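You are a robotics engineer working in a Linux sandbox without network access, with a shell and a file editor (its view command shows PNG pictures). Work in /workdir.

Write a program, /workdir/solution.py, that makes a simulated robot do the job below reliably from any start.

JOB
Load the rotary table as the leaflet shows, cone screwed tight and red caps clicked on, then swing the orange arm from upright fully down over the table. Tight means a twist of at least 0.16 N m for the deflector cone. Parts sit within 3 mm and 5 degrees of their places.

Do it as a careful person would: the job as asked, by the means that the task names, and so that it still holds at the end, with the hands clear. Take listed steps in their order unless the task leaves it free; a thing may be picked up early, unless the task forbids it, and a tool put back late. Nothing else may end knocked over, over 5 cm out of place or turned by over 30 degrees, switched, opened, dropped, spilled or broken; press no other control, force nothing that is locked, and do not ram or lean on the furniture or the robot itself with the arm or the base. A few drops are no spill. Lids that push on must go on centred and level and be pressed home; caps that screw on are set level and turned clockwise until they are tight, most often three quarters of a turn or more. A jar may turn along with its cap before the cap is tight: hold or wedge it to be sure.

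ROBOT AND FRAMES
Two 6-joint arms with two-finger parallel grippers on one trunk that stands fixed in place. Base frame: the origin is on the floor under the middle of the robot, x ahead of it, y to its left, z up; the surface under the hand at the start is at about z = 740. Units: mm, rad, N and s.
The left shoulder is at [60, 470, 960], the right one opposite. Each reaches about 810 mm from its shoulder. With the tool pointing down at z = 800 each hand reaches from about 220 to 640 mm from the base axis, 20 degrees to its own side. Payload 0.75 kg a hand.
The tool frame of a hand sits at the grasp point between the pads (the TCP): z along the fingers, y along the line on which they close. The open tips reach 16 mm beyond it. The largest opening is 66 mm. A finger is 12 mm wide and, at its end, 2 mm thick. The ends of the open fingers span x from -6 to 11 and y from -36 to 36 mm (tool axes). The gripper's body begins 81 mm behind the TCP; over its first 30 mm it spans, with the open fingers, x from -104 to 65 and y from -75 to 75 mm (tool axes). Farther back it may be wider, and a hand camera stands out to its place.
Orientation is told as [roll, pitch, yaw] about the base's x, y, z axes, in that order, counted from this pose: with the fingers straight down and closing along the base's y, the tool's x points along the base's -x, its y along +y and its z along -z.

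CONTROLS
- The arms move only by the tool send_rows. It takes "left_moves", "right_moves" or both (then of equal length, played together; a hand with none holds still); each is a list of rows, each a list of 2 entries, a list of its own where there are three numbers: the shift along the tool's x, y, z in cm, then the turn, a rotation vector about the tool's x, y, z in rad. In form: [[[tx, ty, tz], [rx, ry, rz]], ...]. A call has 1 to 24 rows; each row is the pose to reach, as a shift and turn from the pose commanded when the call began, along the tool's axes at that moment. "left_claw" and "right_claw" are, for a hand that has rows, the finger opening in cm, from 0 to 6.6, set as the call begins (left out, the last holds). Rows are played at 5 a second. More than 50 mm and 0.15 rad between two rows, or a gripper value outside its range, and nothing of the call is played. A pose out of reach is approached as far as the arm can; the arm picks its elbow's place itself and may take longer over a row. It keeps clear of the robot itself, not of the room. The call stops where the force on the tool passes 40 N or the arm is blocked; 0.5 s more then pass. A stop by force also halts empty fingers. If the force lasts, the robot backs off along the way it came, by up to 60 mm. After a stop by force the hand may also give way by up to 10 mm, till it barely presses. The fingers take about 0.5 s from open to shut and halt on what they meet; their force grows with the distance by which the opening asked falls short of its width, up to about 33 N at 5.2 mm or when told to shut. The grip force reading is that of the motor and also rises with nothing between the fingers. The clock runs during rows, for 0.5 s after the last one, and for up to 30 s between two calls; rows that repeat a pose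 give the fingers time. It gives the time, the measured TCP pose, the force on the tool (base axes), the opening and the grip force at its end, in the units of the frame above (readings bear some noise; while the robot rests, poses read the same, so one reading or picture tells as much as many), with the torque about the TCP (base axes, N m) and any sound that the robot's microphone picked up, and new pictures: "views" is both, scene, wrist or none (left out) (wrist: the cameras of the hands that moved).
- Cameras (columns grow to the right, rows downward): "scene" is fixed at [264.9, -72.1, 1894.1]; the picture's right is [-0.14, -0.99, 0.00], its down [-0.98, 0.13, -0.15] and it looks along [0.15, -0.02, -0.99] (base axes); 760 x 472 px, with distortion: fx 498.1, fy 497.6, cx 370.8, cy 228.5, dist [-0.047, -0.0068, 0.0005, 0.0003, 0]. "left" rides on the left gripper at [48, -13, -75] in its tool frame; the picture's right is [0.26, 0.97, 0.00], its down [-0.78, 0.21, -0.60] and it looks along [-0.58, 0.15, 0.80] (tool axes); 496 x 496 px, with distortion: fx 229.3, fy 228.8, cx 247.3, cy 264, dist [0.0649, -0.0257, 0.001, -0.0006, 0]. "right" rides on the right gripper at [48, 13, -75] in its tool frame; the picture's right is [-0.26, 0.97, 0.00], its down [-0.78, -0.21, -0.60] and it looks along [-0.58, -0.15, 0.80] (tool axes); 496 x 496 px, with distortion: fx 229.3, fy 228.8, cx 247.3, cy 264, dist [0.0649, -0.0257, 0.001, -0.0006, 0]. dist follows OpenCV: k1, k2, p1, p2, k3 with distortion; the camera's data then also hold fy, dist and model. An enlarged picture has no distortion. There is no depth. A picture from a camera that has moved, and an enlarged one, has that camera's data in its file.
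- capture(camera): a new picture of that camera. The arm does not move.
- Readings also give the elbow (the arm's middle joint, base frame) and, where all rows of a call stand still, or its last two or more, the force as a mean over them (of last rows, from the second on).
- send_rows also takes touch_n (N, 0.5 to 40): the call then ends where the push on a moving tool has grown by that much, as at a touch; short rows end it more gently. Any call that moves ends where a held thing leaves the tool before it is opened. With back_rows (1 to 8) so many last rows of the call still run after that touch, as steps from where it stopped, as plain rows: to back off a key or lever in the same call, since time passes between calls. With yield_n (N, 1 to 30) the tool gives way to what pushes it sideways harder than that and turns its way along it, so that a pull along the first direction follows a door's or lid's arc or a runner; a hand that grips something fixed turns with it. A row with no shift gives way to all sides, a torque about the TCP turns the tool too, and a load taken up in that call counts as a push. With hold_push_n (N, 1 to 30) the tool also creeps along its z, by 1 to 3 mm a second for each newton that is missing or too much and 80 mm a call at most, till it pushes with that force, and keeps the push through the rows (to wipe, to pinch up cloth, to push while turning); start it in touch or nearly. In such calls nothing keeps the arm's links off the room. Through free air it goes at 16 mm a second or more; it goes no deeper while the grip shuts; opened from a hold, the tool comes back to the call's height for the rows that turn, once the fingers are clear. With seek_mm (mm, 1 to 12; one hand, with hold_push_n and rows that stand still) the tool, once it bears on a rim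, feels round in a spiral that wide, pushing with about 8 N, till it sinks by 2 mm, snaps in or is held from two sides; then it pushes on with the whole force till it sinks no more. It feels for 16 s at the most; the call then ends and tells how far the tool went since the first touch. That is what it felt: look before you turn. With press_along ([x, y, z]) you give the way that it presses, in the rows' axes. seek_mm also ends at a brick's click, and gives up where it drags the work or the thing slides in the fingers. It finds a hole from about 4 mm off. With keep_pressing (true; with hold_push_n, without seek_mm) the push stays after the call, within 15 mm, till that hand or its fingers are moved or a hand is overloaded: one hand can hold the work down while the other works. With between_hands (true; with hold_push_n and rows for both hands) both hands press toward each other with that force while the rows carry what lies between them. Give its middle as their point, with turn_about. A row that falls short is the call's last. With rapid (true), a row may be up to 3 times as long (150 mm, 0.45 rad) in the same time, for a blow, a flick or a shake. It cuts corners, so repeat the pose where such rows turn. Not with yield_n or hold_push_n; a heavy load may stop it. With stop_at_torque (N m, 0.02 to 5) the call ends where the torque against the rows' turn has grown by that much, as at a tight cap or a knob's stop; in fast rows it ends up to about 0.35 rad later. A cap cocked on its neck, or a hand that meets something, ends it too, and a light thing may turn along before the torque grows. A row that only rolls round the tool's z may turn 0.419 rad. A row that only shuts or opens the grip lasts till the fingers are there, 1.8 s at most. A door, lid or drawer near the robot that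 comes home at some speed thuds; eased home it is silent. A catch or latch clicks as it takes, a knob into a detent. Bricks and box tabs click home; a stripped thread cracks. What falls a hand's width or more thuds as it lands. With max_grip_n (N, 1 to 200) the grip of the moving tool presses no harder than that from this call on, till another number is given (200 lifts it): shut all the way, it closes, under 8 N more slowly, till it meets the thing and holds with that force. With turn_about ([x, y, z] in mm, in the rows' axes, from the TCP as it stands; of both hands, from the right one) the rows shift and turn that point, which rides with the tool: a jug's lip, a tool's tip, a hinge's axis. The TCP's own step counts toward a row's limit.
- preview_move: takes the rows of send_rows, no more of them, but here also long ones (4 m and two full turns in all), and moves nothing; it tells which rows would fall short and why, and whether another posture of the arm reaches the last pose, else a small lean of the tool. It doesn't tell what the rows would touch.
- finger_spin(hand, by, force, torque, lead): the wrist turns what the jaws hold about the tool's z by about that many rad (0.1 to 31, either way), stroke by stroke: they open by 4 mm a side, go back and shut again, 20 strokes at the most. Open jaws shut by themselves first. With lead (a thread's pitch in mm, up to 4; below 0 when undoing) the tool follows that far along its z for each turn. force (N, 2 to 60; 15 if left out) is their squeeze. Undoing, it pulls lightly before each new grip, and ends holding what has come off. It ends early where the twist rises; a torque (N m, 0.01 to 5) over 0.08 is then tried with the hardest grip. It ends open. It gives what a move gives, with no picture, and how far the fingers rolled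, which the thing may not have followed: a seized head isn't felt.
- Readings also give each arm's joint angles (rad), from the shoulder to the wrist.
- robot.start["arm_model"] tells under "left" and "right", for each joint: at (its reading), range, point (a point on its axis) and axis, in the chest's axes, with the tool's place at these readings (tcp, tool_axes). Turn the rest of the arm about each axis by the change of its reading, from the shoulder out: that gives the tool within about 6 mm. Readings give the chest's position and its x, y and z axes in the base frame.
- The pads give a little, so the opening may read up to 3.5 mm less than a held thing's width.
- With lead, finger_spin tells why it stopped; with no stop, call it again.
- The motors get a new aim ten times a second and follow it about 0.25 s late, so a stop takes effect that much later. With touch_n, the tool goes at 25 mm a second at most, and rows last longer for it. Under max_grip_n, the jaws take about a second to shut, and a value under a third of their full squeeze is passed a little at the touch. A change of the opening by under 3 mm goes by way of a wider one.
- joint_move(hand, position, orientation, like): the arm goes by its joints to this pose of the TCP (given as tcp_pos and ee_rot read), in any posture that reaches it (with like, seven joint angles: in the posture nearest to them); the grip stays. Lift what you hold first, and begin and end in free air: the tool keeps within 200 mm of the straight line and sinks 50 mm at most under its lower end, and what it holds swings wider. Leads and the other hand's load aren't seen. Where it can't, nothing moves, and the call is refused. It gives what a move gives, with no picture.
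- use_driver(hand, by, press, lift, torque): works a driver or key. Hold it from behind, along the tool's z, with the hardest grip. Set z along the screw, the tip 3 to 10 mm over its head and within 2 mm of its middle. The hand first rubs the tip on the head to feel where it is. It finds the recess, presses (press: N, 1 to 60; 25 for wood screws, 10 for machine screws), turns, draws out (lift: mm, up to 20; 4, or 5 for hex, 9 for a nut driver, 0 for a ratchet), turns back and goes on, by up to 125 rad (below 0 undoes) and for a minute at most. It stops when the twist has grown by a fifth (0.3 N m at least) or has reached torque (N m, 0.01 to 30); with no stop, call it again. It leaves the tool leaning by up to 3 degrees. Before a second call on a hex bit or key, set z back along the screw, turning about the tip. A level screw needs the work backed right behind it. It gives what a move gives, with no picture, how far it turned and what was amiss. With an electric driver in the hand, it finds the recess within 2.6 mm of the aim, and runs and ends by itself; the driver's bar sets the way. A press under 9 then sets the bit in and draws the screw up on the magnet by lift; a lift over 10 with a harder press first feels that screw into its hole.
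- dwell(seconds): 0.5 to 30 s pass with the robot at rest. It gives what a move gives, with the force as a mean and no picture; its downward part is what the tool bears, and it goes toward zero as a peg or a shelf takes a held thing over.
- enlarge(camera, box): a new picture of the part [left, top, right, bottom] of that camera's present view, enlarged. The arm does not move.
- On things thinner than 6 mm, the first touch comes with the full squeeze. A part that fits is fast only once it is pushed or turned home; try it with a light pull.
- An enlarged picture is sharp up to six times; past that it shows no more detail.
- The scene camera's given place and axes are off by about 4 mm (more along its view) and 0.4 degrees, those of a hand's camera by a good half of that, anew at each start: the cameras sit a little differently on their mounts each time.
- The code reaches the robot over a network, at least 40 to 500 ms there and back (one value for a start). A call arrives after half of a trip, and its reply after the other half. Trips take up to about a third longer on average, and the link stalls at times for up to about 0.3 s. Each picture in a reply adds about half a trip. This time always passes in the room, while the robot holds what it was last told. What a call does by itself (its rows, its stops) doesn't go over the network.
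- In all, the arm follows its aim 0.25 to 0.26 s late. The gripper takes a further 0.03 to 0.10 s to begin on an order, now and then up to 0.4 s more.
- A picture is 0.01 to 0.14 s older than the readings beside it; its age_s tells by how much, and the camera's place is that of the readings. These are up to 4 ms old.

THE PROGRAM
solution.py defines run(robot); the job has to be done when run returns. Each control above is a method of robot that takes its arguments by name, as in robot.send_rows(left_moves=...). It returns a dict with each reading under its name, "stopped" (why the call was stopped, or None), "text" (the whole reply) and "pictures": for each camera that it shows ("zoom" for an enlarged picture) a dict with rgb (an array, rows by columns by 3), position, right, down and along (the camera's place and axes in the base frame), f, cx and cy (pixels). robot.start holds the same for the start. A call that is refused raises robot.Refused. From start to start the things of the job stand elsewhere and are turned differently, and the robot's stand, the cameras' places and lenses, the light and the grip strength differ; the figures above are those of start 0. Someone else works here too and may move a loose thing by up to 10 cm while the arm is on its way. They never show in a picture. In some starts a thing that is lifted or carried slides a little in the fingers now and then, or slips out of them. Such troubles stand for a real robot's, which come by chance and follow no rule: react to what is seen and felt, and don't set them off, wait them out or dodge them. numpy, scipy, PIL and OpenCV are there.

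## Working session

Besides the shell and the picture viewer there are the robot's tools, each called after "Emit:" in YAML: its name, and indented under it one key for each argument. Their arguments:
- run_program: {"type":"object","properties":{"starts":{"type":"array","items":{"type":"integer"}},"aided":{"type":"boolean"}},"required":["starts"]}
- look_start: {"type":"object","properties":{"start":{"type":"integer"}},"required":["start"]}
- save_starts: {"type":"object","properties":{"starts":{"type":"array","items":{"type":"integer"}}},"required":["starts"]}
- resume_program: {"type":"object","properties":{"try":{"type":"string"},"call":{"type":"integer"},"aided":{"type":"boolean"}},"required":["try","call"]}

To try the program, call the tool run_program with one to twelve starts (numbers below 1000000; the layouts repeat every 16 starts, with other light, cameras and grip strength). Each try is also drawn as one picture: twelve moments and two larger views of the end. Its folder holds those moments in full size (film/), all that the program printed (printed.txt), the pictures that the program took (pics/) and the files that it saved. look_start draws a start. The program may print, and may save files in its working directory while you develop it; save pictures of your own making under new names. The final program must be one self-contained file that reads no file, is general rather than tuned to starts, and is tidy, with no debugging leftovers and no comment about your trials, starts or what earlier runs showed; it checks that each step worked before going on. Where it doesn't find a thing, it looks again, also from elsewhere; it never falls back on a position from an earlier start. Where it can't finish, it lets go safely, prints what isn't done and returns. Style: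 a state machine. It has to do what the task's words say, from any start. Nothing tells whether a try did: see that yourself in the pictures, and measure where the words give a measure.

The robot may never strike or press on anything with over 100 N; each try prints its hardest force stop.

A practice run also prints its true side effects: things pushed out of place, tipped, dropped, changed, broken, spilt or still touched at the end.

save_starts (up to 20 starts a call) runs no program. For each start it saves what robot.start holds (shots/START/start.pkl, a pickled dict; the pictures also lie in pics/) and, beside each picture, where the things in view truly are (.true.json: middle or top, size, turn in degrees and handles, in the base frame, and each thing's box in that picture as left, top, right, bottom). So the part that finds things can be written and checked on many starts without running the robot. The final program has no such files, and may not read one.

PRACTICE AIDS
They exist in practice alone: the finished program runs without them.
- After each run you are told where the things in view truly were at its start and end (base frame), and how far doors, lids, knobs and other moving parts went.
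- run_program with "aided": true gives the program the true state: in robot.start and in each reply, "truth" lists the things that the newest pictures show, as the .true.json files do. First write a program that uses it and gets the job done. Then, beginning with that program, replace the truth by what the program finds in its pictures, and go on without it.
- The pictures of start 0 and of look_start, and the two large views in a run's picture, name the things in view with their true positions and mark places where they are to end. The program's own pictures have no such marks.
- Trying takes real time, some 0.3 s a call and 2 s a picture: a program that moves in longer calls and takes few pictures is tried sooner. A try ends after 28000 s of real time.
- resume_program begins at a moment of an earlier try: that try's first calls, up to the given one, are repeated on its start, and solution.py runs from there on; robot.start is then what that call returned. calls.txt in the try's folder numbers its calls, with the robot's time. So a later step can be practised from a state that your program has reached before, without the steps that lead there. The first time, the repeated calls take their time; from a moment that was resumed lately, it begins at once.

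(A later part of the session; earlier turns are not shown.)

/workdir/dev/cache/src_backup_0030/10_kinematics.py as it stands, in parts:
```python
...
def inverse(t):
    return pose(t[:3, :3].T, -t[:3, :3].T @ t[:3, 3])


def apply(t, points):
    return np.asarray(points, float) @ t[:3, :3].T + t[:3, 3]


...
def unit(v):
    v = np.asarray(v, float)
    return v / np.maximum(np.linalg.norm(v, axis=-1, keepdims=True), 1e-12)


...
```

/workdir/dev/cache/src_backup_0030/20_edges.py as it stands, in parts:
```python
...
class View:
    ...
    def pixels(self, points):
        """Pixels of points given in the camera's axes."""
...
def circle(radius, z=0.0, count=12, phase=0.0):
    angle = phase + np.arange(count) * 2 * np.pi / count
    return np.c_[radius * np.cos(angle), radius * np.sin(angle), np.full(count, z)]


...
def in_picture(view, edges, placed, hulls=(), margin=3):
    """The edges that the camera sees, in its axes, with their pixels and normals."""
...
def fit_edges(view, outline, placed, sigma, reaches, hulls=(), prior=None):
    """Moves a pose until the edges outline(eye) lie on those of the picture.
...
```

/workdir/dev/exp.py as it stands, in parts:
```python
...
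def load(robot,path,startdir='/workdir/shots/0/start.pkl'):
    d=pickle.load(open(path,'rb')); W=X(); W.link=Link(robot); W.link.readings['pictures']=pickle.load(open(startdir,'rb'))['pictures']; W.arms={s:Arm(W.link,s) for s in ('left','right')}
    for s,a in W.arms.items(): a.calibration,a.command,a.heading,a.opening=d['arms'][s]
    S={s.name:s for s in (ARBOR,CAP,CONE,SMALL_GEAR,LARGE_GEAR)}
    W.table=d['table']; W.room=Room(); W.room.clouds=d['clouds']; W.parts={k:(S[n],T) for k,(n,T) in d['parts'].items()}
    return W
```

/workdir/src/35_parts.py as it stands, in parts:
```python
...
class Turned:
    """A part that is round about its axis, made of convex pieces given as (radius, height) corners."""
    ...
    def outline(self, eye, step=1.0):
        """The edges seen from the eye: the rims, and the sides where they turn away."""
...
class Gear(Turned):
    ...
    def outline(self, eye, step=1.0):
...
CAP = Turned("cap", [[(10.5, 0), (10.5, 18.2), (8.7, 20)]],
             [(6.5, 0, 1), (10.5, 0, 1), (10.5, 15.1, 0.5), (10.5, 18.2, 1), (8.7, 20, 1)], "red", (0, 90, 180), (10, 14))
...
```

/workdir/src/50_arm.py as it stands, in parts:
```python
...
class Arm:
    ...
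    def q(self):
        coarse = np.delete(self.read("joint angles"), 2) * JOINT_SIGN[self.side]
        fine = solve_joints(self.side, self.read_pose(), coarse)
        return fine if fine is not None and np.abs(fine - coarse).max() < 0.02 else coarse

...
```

```bash
cd /workdir; sed -n 1,110p src/47_finding.py; cat dev/hooks.py
```

```text
# ---------------------------------------------------------------- finding things in pictures

LEAST_SCORE = 0.17
SURE_SCORE = 0.29


def seek_rings(view, eyes, centre, span, turns):
    """Rough pose of the rotary table in the camera's axes, from its painted rings.

    It lies within span of centre, and the camera's pose is about one of eyes.
    """
    ticks = np.arange(-span - 116, span + 116.1, 2.0)
    x, y = np.meshgrid(ticks + centre[0], ticks + centre[1])
    plane = np.stack([x, y, np.full_like(x, centre[2])], -1)
    stencils = np.zeros((len(turns), 2, 117, 117), np.float32)
    for stencil, turn in zip(stencils, turns):
        for k, place in enumerate(SOCKETS @ about_z(turn).T):
            middle = np.round((place[:2] / 2 + 58) * 16).astype(int)
            cv2.circle(stencil[k % 2], middle.tolist(), int(4 * sum(RING_RADII[RING_COLOUR[k]])), 1, 2, shift=4)
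    best, found = -np.inf, None
    for eye in eyes:
        points = apply(inverse(eye), plane)
        pixels = view.pixels(points)
        seen = view.inside(pixels) & (points[..., 2] > 10)
        paints = [np.clip(sample(view.layer(colour), pixels) - 8, 0, 12) * seen for colour in RING_COLOUR[:2]]
        lines = [cv2.GaussianBlur(p, (0, 0), 1) - cv2.GaussianBlur(p, (0, 0), 4) for p in paints]
        for stencil, turn in zip(stencils, turns):
            score = sum(cv2.matchTemplate(lines[k].astype(np.float32), stencil[k], cv2.TM_CCORR) for k in (0, 1))
            _, top, _, spot = cv2.minMaxLoc(score)
            if top > best:
                best = top
                found = inverse(eye) @ pose(about_z(turn), centre + np.r_[2 * np.array(spot) - span, 0])
    return found


def cells(centre, half, span):
    """Middles of squares, span to either side, that cover a rectangle."""
    counts = np.ceil(np.asarray(half) / span - 1e-6).astype(int)
    return [centre + [x * span, y * span, 0] for x, y in product(*(range(1 - n, n, 2) for n in counts))]


def from_above(view, centre, half, grain):
    """The picture as a camera in the same place would take it looking straight down, at grain mm a pixel."""
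    x, y = np.meshgrid(centre[0] + np.arange(-half[0], half[0], grain), centre[1] - np.arange(-half[1], half[1], grain))
    points = apply(inverse(view.eye), np.stack([x, y, np.full_like(x, centre[2])], -1))
    eye = view.eye[:3, 3]
    return View({"rgb": sample(view.rgb, view.pixels(points)), "f": (eye[2] - centre[2]) / grain,
                 "cx": (eye[0] - x[0, 0]) / grain, "cy": (y[0, 0] - eye[1]) / grain, "position": eye,
                 "right": [1, 0, 0], "down": [0, -1, 0], "along": [0, 0, -1]})


def find_fixture(view, fixture, world):
    """The pose of a fixture on the bench round the rotary table, or None."""
    centre, half = world.table[:3, 3] + [70, 0, BENCH_Z - DISC_Z], np.array([280, 490])
    if fixture.bulk:
        rough, span, grain = view, 70.0, 4.0
    else:
        rough, span, grain = from_above(view, centre, half + 140, 2.0), 140.0, 2.0
    tries = [found for spot in cells(centre, half, span) for turn in np.radians(np.arange(-16, 16.1, grain * 0.8))
             for found in slide(rough, fixture.outline, pose(about_z(turn), spot), span + 5, grain, count=3)
             if world.is_bare(found[1][:3, 3], view.eye[:3, 3])]
    fits = [view.eye @ fit_edges(view, fixture.outline, inverse(view.eye) @ placed, [8, 8, 1, 0.003, 0.003, 0.04],
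                                 (4, 3, 2, 2)).placed for _, placed in sorted(tries, key=lambda t: -t[0])[:12]]
    score, placed = max(((support(view, fixture.outline, placed, 2.0) or 0, placed) for placed in fits),
                        key=lambda t: t[0], default=(0, None))
    note("fixture", fixture.name, score, placed[:3, 3] - world.table[:3, 3], np.degrees(rotvec(placed[:3, :3])[2]))
    return placed if score > LEAST_SCORE else None


def refine_fixture(view, fixture, placed):
    """A fixture's pose from a closer picture."""
    starts = [shifted(placed, [x, y, 0]) for x, y in product((-6, -3, 0, 3, 6), repeat=2)]
    fits = [fit_edges(view, fixture.outline, inverse(view.eye) @ start, [4, 4, 0.3, 0.002, 0.002, 0.04], (5, 3, 2, 2))
            for start in starts]
    return view.eye @ max(fits, key=lambda fit: fit.share).placed


def has_colour(view, shape, placed, hulls=()):
    """Whether a part at that pose would be in plain view, and the picture has its colour there."""
    to_eye = inverse(view.eye)
    points = apply(to_eye @ placed, shape.middle + 0.8 * (shape.cloud - shape.middle))
    seen = view.inside(view.pixels(points)) & (points[:, 2] > 10)
    for hull in hulls:
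        seen &= ~hull.hides(np.zeros(3), points)
    if seen.mean() < 0.3:
        return False
    pixels = view.pixels(points[seen])[None]
    red, blue = (np.median(sample(view.layer(name), pixels)) for name in ("red", "blue"))
    if shape.colour == "red" or red > 12 or blue > 12:
        return shape.colour == "red" and red > 20
    middle = apply(to_eye @ placed, shape.middle)
    around = view.pixels(middle + circle(max(shape.radius, shape.height / 2) * 1.6, 0, 24))[None]
    light = np.percentile(sample(view.rgb, around).max(-1), 65)
    own = sample(view.rgb, pixels).max(-1)
    return np.median(own) < 0.7 * light if shape.colour == "dark" else np.percentile(own, 80) > 0.55 * light


def refine(view, shape, placed, sigma, hulls=(), slack=2.0, axes=None):
    """Fits a part to the picture, from up to slack mm off.

    sigma tells how far it may shift along and turn about the axes; unless given, these are level with x along its heading.
    """
    scale = view.focal[0] / np.linalg.norm(apply(placed, shape.middle) - view.eye[:3, 3])
    axes = about_z(np.arctan2(placed[1, 2], placed[0, 2])) if axes is None else axes
    centred = pose(axes, apply(placed, shape.middle))
    inner = inverse(centred) @ placed
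    step = max(0.8, 1.2 / scale)
    fit = fit_edges(view, lambda eye: shape.outline(apply(inverse(inner), eye), step).moved(inner), inverse(view.eye) @ centred,
                    sigma, np.maximum(scale * slack * np.array([1, 0.75, 0.5, 0.3, 0.2, 0.15]), 1.5), hulls)
    placed = view.eye @ fit.placed @ inner
# Dev only: logging, overlays and snapshots. Executed inside the program's namespace.
import pickle as _pk, os as _os, time as _tm, io as _io, traceback as _tb, glob as _gl
import rec as _rec
np.set_printoptions(precision=2,suppress=True,linewidth=200)
_S={'f':None,'rec':None,'job':None,'t0':_tm.time()}
_G=globals()
def log(*a):
    if _S['f'] is None: print(*a); return
    j=_S['job']; a=[round(float(x),2) if isinstance(x,(float,np.floating)) else x for x in a]
    _S['f'].write('[%d %.0f] '%(_S['rec'].n,j.link.readings.get('time',0) if j else 0)+' '.join(map(str,a))+'\n'); _S['f'].flush()
def overlay(view,items,name=None):
    im=np.ascontiguousarray(view.rgb.astype(np.uint8)[:,:,::-1])
    for outline,placed,hulls,c in items:
        e,px,n=in_picture(view,outline(inverse(placed)[:3,3]),placed,hulls)
        for p in px: cv2.circle(im,(int(p[0]*16),int(p[1]*16)),9,c,-1,cv2.LINE_AA,4)
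    if name and _S['f']:
        _os.makedirs('ov',exist_ok=True); cv2.imwrite('ov/%04d_%s.jpg'%(_S['rec'].n,name.replace(' ','')),im,[1,88])
    _S['im']=im
    return im
def _rig(p):
    j=_S['job']; return p-j.world.table[:3,3] if j and j.world else p
def note(kind,*a):
    if kind=='sight':
        side,view,fit,table,good=a; E=inverse(table)@view.eye@fit.placed
        log('sight',side,'share %.2f n %d'%(fit.share,fit.count),good,'err',E[:3,3],np.degrees(rotvec(E[:3,:3])))
    elif kind in ('locate','askew','in hand','on slot'):
        view,old,new,hulls=a; d=new.middle-old.middle
        if kind=='in hand': d=view.tool[:3,:3].T@d
        log('  '+kind,old.shape.name,'score %.2f'%new.score,'at',_rig(new.middle).round(1),'moved',d,'turn %.1f'%np.degrees(np.arccos(min(1,old.placed[:3,2]@new.placed[:3,2]))),'tilt %.1f'%np.degrees(new.tilt),'zoom %.1f'%(view.focal[0]/229))
        overlay(view,[(new.shape.outline,inverse(view.eye)@new.placed,hulls,(0,255,0))],kind)
    elif kind=='offset':
        view,edges,fit,hulls,offset=a; log('  offset',offset,'share %.2f n %d'%(fit.share,fit.count))
        overlay(view,[(lambda e:edges,fit.placed,hulls,(255,0,255))],kind)
    elif kind=='lever':
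        view,fit,angles,score=a; log('  lever',angles,'share %.2f'%fit.share,score); overlay(view,[(lever_outline,fit.placed,view.fingers,(0,255,0))],kind)
    else: log('  '+kind,*a)
def _named():
    d={('shape',s.name):s for s in (ARBOR,CAP,CONE,SMALL_GEAR,LARGE_GEAR,SOCKET,HUB)}
    d.update({('fix',f.name):f for f in FIXTURES}); d.update({('grip',s.name,i):g for s in GRIPS for i,g in enumerate(GRIPS[s])}); return d
def _make(name): return object.__new__(_G[name])
def dump(obj,path):
    ids={id(v):k for k,v in _named().items()}; seen={}
    class P(_pk.Pickler):
        def persistent_id(s,o):
            if o is _make: return ('make',)
            if isinstance(o,_rec.Rec): return ('robot',)
            return ids.get(id(o))
        def reducer_override(s,o):
            t=type(o)
            if not isinstance(o,type) and _G.get(t.__name__) is t and t.__module__==Job.__module__:
                d=dict(o.__dict__)
                if t is View: d.update(rgb=None,free=None,layers={})
                if t is Link: d['readings']={k:v for k,v in o.readings.items() if k!='pictures'}
                return _make,(t.__name__,),d
            return NotImplemented
    with open(path,'wb') as f: P(f,4).dump(obj)
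def undump(path,robot=None):
    named=_named()
    class U(_pk.Unpickler):
        def persistent_load(s,k): return _make if k==('make',) else robot if k==('robot',) else named[k]
    return U(open(path,'rb')).load()
RESUME=None
def run(robot):
    robot=_S['rec']=_rec.Rec(robot); _S['f']=open('log.txt','a'); _os.makedirs('snap',exist_ok=True)
    _G['print']=lambda *a:(log('!!',*a),sys.stdout.write(' '.join(map(str,a))[:110]+'\n'))
    if RESUME: job,name=undump(RESUME,robot); job.link.readings=dict(robot.start); state=getattr(job,name)
    else: job=Job(robot); state=job.prepare
    _S['job']=job; k=0
    while state:
        k+=1; dump((job,state.__name__),'snap/%04d_%03d_%s.pkl'%(robot.n,k,state.__name__)); m=job.move; t=_tm.process_time()
        extra=''
        if state==job.approach: extra='%s %s at %s tilt %.0f -> %s cost %.1f room %.1f lean %.2f%s'%(m.arm.side,m.part.shape.name,_rig(m.part.middle).round(),np.degrees(m.part.tilt),('slot' if m.slot.guide else 'STOP')+str(_rig(m.slot.placed[:3,3]).round()),m.cost,m.pick.room,np.arctan2(*(-m.grip.held[[0,2],2])),'' if m.grip in GRIPS[m.part.shape] else (' PUSH %s %s by %s'%(m.push.part.shape.name,_rig(m.push.part.middle).round(),m.push.shift.round()) if m.push else ' TIGHT'))
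        log(state.__name__.upper(),extra); was=state
        try: state=job.step(state)
        except Exception: log(_tb.format_exc()); sys.stdout.write(_tb.format_exc()[-600:]); break
        if _tm.process_time()-t>4: log('  cpu %.0f'%(_tm.process_time()-t))
        if was.__name__ in ('prepare','survey','sweep') and job.world: log('  missing',[s.name for s in job.world.missing()],'low',[(p.shape.name,round(float(p.score),2),_rig(p.middle).round().tolist()) for p in sorted(job.world.loose(),key=lambda p:p.score)[:3]])
        if _os.path.exists('/workdir/STOP'): break
    log('real time %.0f'%(_tm.time()-_S['t0']))
```

```bash
cd /workdir/dev; export OMP_NUM_THREADS=1 OPENBLAS_NUM_THREADS=1; cat > t37.py <<'EOF'
from lib import *
import pickle
V=pickle.load(open('cache/capviews.pkl','rb'))
for k,(tag,kind,view,prior,placed,hulls,score) in enumerate(V):
    d=placed[:3,3]-prior[:3,3]; ray=unit(prior[:3,3]-view.eye[:3,3])
    print(k,tag,kind,np.round(d,1),'along ray %.1f'%(d@ray),'dist %.0f'%np.linalg.norm(prior[:3,3]-view.eye[:3,3]),'elev %.0f'%np.degrees(np.arcsin(-ray@placed[:3,2])),'%.2f'%score, view.size, int(view.focal[0]))
EOF
python3 t37.py
```

```text
0 ('025_start10', 360, 'right', -0.0) in hand [0.4 0.2 0.3] along ray -0.1 dist 117 elev 66 0.44 [496 496] 695
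1 ('025_start10', 368, 'right', -0.0) on slot [-0.2 -0.1 -0.5] along ray 0.4 dist 154 elev 71 0.52 [496 496] 1068
2 ('025_start10', 377, 'left', 0.55) in hand [ 0.1 -0.1  1. ] along ray -0.5 dist 108 elev 37 0.41 [496 496] 477
3 ('025_start10', 387, 'left', 0.55) on slot [-0.1  0.2  0. ] along ray -0.2 dist 134 elev 49 0.55 [496 496] 608
4 ('025_start10', 395, 'left', 0.55) in hand [-0.5  1.   0.4] along ray -1.1 dist 109 elev 38 0.39 [496 496] 483
5 ('025_start10', 403, 'left', 0.55) on slot [-0.2  0.4 -0.2] along ray -0.2 dist 137 elev 50 0.58 [496 496] 628
6 ('025_start10', 433, 'left', 1.0) in hand [-2.2  2.2  0.2] along ray -3.0 dist 104 elev 12 0.32 [496 496] 466
7 ('025_start10', 508, 'right', -0.0) in hand [0.7 0.7 1.1] along ray -0.6 dist 116 elev 66 0.47 [496 496] 690
8 ('025_start10', 516, 'right', -0.0) on slot [-0.4 -0.2 -0.1] along ray -0.1 dist 154 elev 71 0.54 [496 496] 1068
9 ('025_start10', 544, 'right', -0.0) in hand [-0.4  0.1  0.1] along ray 0.1 dist 113 elev 65 0.41 [496 496] 691
10 ('025_start10', 552, 'right', -0.0) on slot [-0.8 -0.5 -0.4] along ray 0.6 dist 150 elev 71 0.50 [496 496] 1029
11 ('025_start10', 563, 'left', 1.0) in hand [-2.4  2.1  0.9] along ray -3.3 dist 103 elev 12 0.38 [496 496] 475
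12 ('025_start10', 609, 'left', 1.0) on slot [ 0.4 -0.3  0.5] along ray 0.2 dist 113 elev 32 0.51 [496 496] 600
13 ('/025_start7', 330, 'right', -0.0) in hand [-1.1 -0.5  0.2] along ray -0.7 dist 113 elev 64 0.42 [496 496] 691
14 ('/025_start7', 340, 'right', -0.0) on slot [-0.2 -0.2 -0.4] along ray 0.3 dist 149 elev 70 0.54 [496 496] 1020
15 ('/025_start7', 372, 'left', 0.7) in hand [-0.1  0.2  0.6] along ray -0.5 dist 108 elev 29 0.44 [496 496] 454
16 ('/025_start7', 380, 'left', 0.7) on slot [-0.3  0.2  0.6] along ray -0.6 dist 131 elev 43 0.55 [496 496] 622
17 ('/025_start7', 389, 'left', 0.55) in hand [ 0.7 -0.8  0.8] along ray 0.3 dist 109 elev 38 0.40 [496 496] 485
18 ('/025_start7', 397, 'left', 0.55) on slot [-0.   0.3 -0.2] along ray 0.0 dist 137 elev 49 0.59 [496 496] 618
19 ('/025_start7', 409, 'right', 0.7) in hand [-0.8  0.2  0.7] along ray -1.1 dist 106 elev 29 0.45 [496 496] 456
20 ('/025_start7', 417, 'right', 0.7) on slot [0.  0.2 0. ] along ray -0.0 dist 129 elev 43 0.57 [496 496] 630
21 ('/025_start7', 450, 'left', 0.85) in hand [-1.2  0.5 -1.2] along ray -0.6 dist 105 elev 23 0.32 [496 496] 461
22 ('/025_start7', 458, 'left', 0.85) on slot [-0.3  0.2  0.6] along ray -0.7 dist 127 elev 39 0.54 [496 496] 690
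23 ('/025_start7', 490, 'left', 1.0) in hand [-2.3  1.2  0.2] along ray -2.5 dist 103 elev 12 0.29 [496 496] 468
24 ('/025_start7', 575, 'right', 0.3) in hand [ 0.6  0.5 -1. ] along ray 1.2 dist 110 elev 50 0.44 [496 496] 605
25 ('/025_start7', 585, 'right', 0.3) on slot [ 0.  -0.2 -0.5] along ray 0.4 dist 144 elev 59 0.54 [496 496] 791
26 ('/025_start8', 355, 'right', 0.3) in hand [-0.4  0.1  0.2] along ray -0.4 dist 112 elev 49 0.43 [496 496] 592
27 ('/025_start8', 363, 'right', 0.3) on slot [ 0.1  0.2 -0.5] along ray 0.5 dist 143 elev 59 0.53 [496 496] 781
28 ('/025_start8', 372, 'left', 0.3) in hand [ 0.2 -0.5  0.4] along ray 0.0 dist 108 elev 51 0.40 [496 496] 601
29 ('/025_start8', 381, 'left', 0.3) on slot [-0.2  0.2 -0.1] along ray -0.0 dist 142 elev 58 0.56 [496 496] 802
30 ('/025_start8', 391, 'left', 0.55) in hand [-0.9  0.9  0.1] along ray -1.1 dist 106 elev 36 0.42 [496 496] 466
31 ('/025_start8', 399, 'left', 0.55) on slot [-0.1 -0.2 -0.2] along ray 0.2 dist 134 elev 49 0.55 [496 496] 608
32 ('/025_start8', 411, 'right', 0.55) in hand [-0.5 -0.1  0.8] along ray -0.9 dist 109 elev 36 0.40 [496 496] 483
33 ('/025_start8', 419, 'right', 0.55) on slot [ 0.  -0.1 -0.6] along ray 0.5 dist 136 elev 48 0.57 [496 496] 608
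34 ('/025_start8', 431, 'left', 0.7) in hand [-0.8  1.   0.7] along ray -1.5 dist 105 elev 30 0.45 [496 496] 447
35 ('/025_start8', 440, 'left', 0.7) on slot [-0.2  0.1  0.2] along ray -0.3 dist 130 elev 43 0.58 [496 496] 615
36 ('/025_start8', 463, 'right', 0.3) in hand [0.3 0.  0.5] along ray -0.2 dist 112 elev 51 0.47 [496 496] 595
37 ('/025_start8', 471, 'right', 0.3) on slot [-0.1 -0.  -1. ] along ray 0.8 dist 144 elev 59 0.53 [496 496] 787
38 ('/024_start0', 432, 'right', -0.0) in hand [-0.3  0.3 -0. ] along ray -0.1 dist 106 elev 63 0.42 [496 496] 695
39 ('/024_start0', 440, 'right', -0.0) on slot [-0.4  0.2 -0.3] along ray 0.2 dist 142 elev 70 0.55 [496 496] 969
40 ('/024_start0', 448, 'right', -0.0) in hand [-0.5  0.3 -0.3] along ray 0.1 dist 107 elev 62 0.44 [496 496] 695
41 ('/024_start0', 456, 'right', -0.0) on slot [ 0.1  0.1 -0.2] along ray 0.2 dist 144 elev 69 0.56 [496 496] 976
42 ('/024_start0', 484, 'left', 0.85) in hand [-0.8  1.9  0.6] along ray -2.1 dist 103 elev 21 0.37 [496 496] 451
43 ('/024_start0', 496, 'left', 0.85) on slot [-0.3  0.4  0.5] along ray -0.7 dist 122 elev 39 0.54 [496 496] 672
44 ('/024_start0', 536, 'left', 1.0) in hand [-2.1  0.7 -0.4] along ray -2.0 dist 101 elev 14 0.31 [496 496] 461
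45 ('/024_start0', 554, 'left', 1.0) on slot [-0.   0.2 -0. ] along ray -0.1 dist 114 elev 32 0.50 [496 496] 606
46 ('/024_start0', 566, 'right', 0.85) in hand [ 0.5 -2.8  0.6] along ray -2.9 dist 100 elev 22 0.36 [496 496] 455
47 ('/024_start0', 579, 'right', 0.85) on slot [ 0.2 -0.   0.6] along ray -0.4 dist 118 elev 39 0.53 [496 496] 677
48 ('/024_start0', 603, 'right', 0.3) in hand [0.2 0.6 0.6] along ray -0.2 dist 105 elev 49 0.43 [496 496] 564
49 ('/024_start0', 615, 'right', 0.3) on slot [-0.2 -0.  -0.6] along ray 0.4 dist 136 elev 58 0.53 [496 496] 746
50 ('/023_start5', 433, 'right', -0.0) in hand [-0.3  0.1 -0.6] along ray 0.4 dist 110 elev 63 0.41 [496 496] 695
51 ('/023_start5', 441, 'right', -0.0) on slot [-0.1 -0.  -0.6] along ray 0.5 dist 146 elev 70 0.55 [496 496] 953
52 ('/023_start5', 449, 'right', -0.0) in hand [ 0.   0.3 -0.6] along ray 0.5 dist 110 elev 63 0.40 [496 496] 691
53 ('/023_start5', 457, 'right', -0.0) on slot [-0.4  0.  -0.5] along ray 0.3 dist 147 elev 69 0.54 [496 496] 969
54 ('/023_start5', 465, 'right', -0.0) in hand [-0.4  0.2 -0.3] along ray 0.1 dist 110 elev 62 0.45 [496 496] 695
55 ('/023_start5', 473, 'right', -0.0) on slot [-0.3  0.3 -0.3] along ray 0.2 dist 147 elev 70 0.55 [496 496] 993
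56 ('/023_start5', 484, 'right', 0.3) in hand [-0.3  0.3  0.3] along ray -0.5 dist 109 elev 50 0.47 [496 496] 583
57 ('/023_start5', 492, 'right', 0.3) on slot [ 0.  -0.  -0.6] along ray 0.6 dist 141 elev 60 0.54 [496 496] 766
58 ('/023_start5', 500, 'right', -0.0) in hand [-0.1  0.1 -0.7] along ray 0.6 dist 110 elev 63 0.47 [496 496] 695
59 ('/023_start5', 508, 'right', -0.0) on slot [0.2 0.2 0.1] along ray -0.1 dist 148 elev 71 0.56 [496 496] 994
60 ('/023_start5', 519, 'right', 0.55) in hand [0.1 0.4 0.1] along ray -0.3 dist 107 elev 37 0.44 [496 496] 457
61 ('/023_start5', 531, 'right', 0.55) on slot [-0.   0.2 -0.3] along ray 0.1 dist 135 elev 49 0.56 [496 496] 615
```

```bash
cd /workdir/dev; export OMP_NUM_THREADS=1 OPENBLAS_NUM_THREADS=1; cat > t37.py <<'EOF'
from lib import *
import pickle
V=pickle.load(open('cache/capviews.pkl','rb'))
ims=[]
for k in (6,11,44,12,46,15):
    tag,kind,view,prior,placed,hulls,score=V[k]
    P=inverse(view.eye)@placed; c=view.pixels(apply(P,CAP.middle)); s=3.0; h=95
    M=np.array([[s,0,-s*(c[0]-h)],[0,s,-s*(c[1]-h)]])
    im=cv2.warpAffine(view.rgb.astype(np.uint8)[:,:,::-1].copy(),M,(int(2*h*s),)*2,flags=cv2.INTER_CUBIC)
    e,px,n=in_picture(view,CAP.outline(inverse(P)[:3,3]),P,hulls)
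    for p in px: cv2.circle(im,tuple((16*(M@[*p,1])).astype(int).tolist()),16,(0,255,0),-1,cv2.LINE_AA,4)
    ims.append(im)
cv2.imwrite('/tmp/a.png',np.vstack([np.hstack(ims[:3]),np.hstack(ims[3:])]))
EOF
python3 t37.py
```

```text
(no output)
```

View /tmp/a.png

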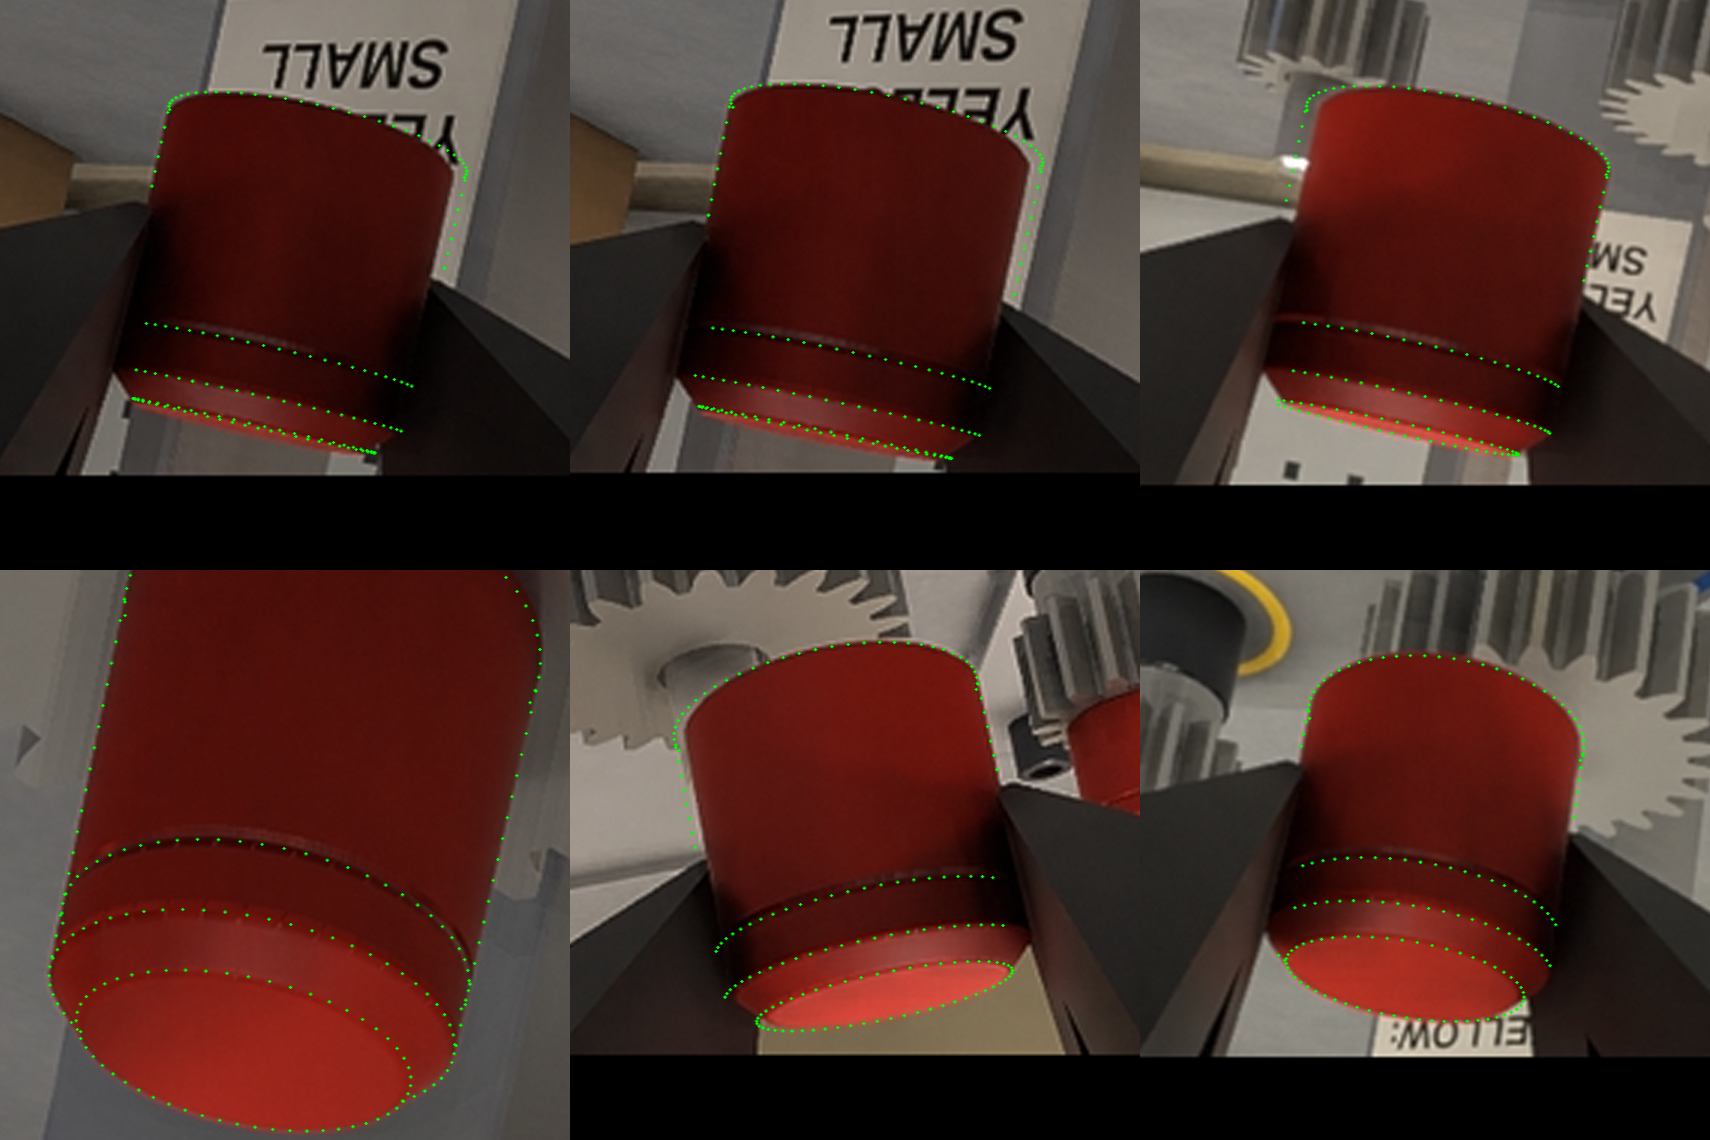

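```bash
cd /workdir/dev; export OMP_NUM_THREADS=1 OPENBLAS_NUM_THREADS=1; cat > t38.py <<'EOF'
from lib import *
import pickle
V=pickle.load(open('cache/capviews.pkl','rb'))
def shape(p):
    g,c,r,h,R0=p
    return Turned("cap", [[(R0, 0), (10.5, c), (r, h)]], [(6.5, 0, 1), (R0, 0, 1), (10.5, g, 0.5), (10.5, c, 1), (r, h, 1)], "red", (0, 90, 180), (10, 14))
poses=[v[3].copy() if v[1]=='in hand' else v[4].copy() for v in V]
def refit(p,poses,slack):
    S=shape(p); out=[]; sh=[]
    for v,P in zip(V,poses):
        view=v[2]; scale=view.focal[0]/np.linalg.norm(P[:3,3]-view.eye[:3,3])
        f=fit_edges(view,lambda e:S.outline(e,0.6),inverse(view.eye)@P,[3,3,3,.05,.05,.01],np.maximum(scale*slack*np.array([1,.75,.5,.3,.2,.15]),1.5),v[5])
        out.append(view.eye@f.placed); sh.append(f.share)
    return out,np.array(sh)
for h in (20,20.5,21,21.5):
    p=[15.1*h/20,18.2*h/20,8.7,h,10.5]
    P,sh=refit(p,poses,1.6)
    al=[(q[:3,3]-v[3][:3,3])@unit(v[3][:3,3]-v[2].eye[:3,3]) for q,v in zip(P,V)]
    print(h,'share %.3f'%sh.mean(),np.round([al[k] for k in (6,11,23,42,44,46,34,0,9,38)],1))
from scipy.optimize import minimize
p=np.array([15.7,19,8.7,20.8,10.5]); P,sh=refit(p,poses,1.6)
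for it in range(3):
    for k in range(5):
        ds=np.array([-.3,-.15,0,.15,.3]); ss=[refit(p+d*np.eye(5)[k],P,0.6)[1].mean() for d in ds]
        a,b,c=np.polyfit(ds,ss,2); d=np.clip(-b/2/a,-.3,.3) if a<0 else ds[np.argmax(ss)]
        p[k]+=d
    P,sh=refit(p,P,1.0); print(p,sh.mean(),flush=True)
al=[(q[:3,3]-v[3][:3,3])@unit(v[3][:3,3]-v[2].eye[:3,3]) for q,v in zip(P,V)]
print(np.round([al[k] for k in (6,11,23,42,44,46,34,0,9,38)],1))
print('on slot dz',np.round([(q-v[3])[2,3] for q,v in zip(P,V) if v[1]=='on slot'],1))
EOF
time python3 t38.py
```

```text
20 share 0.648 [-3.  -3.1 -2.5 -2.1 -2.  -3.1 -1.3 -0.1  0.1 -0.1]
20.5 share 0.678 [-0.9 -0.9 -0.4  0.4  0.2 -0.1  0.6  0.7  0.8  0.6]
21 share 0.663 [1.4 0.9 1.9 2.2 2.3 1.1 2.2 1.4 1.5 1.3]
21.5 share 0.608 [ 3.5  3.   3.9  4.2 -4.9  3.1  4.   2.2  2.2  2. ]
[15.48 18.85  8.59 20.82 10.52] 0.6972970651192156
[15.39 18.79  8.51 20.79 10.51] 0.6921356105553833
[15.36 18.72  8.49 20.71 10.49] 0.6886004004948802
[-0.3  0.2  0.3  0.7  0.9  0.3  1.   0.   0.9  0.1]
on slot dz [-1.1 -0.8 -1.  -0.7 -1.2 -0.2 -1.  -0.2 -1.  -0.8 -0.  -1.1 -1.9 -1.2 -0.8 -1.6 -0.5 -2.2 -0.9 -1.3 -0.6 -0.9  0.  -1.  -2.1 -1.8 -2.1 -2.  -1.6 -1.3]
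real	1m30.574s
user	1m30.205s
sys	0m0.340s
```

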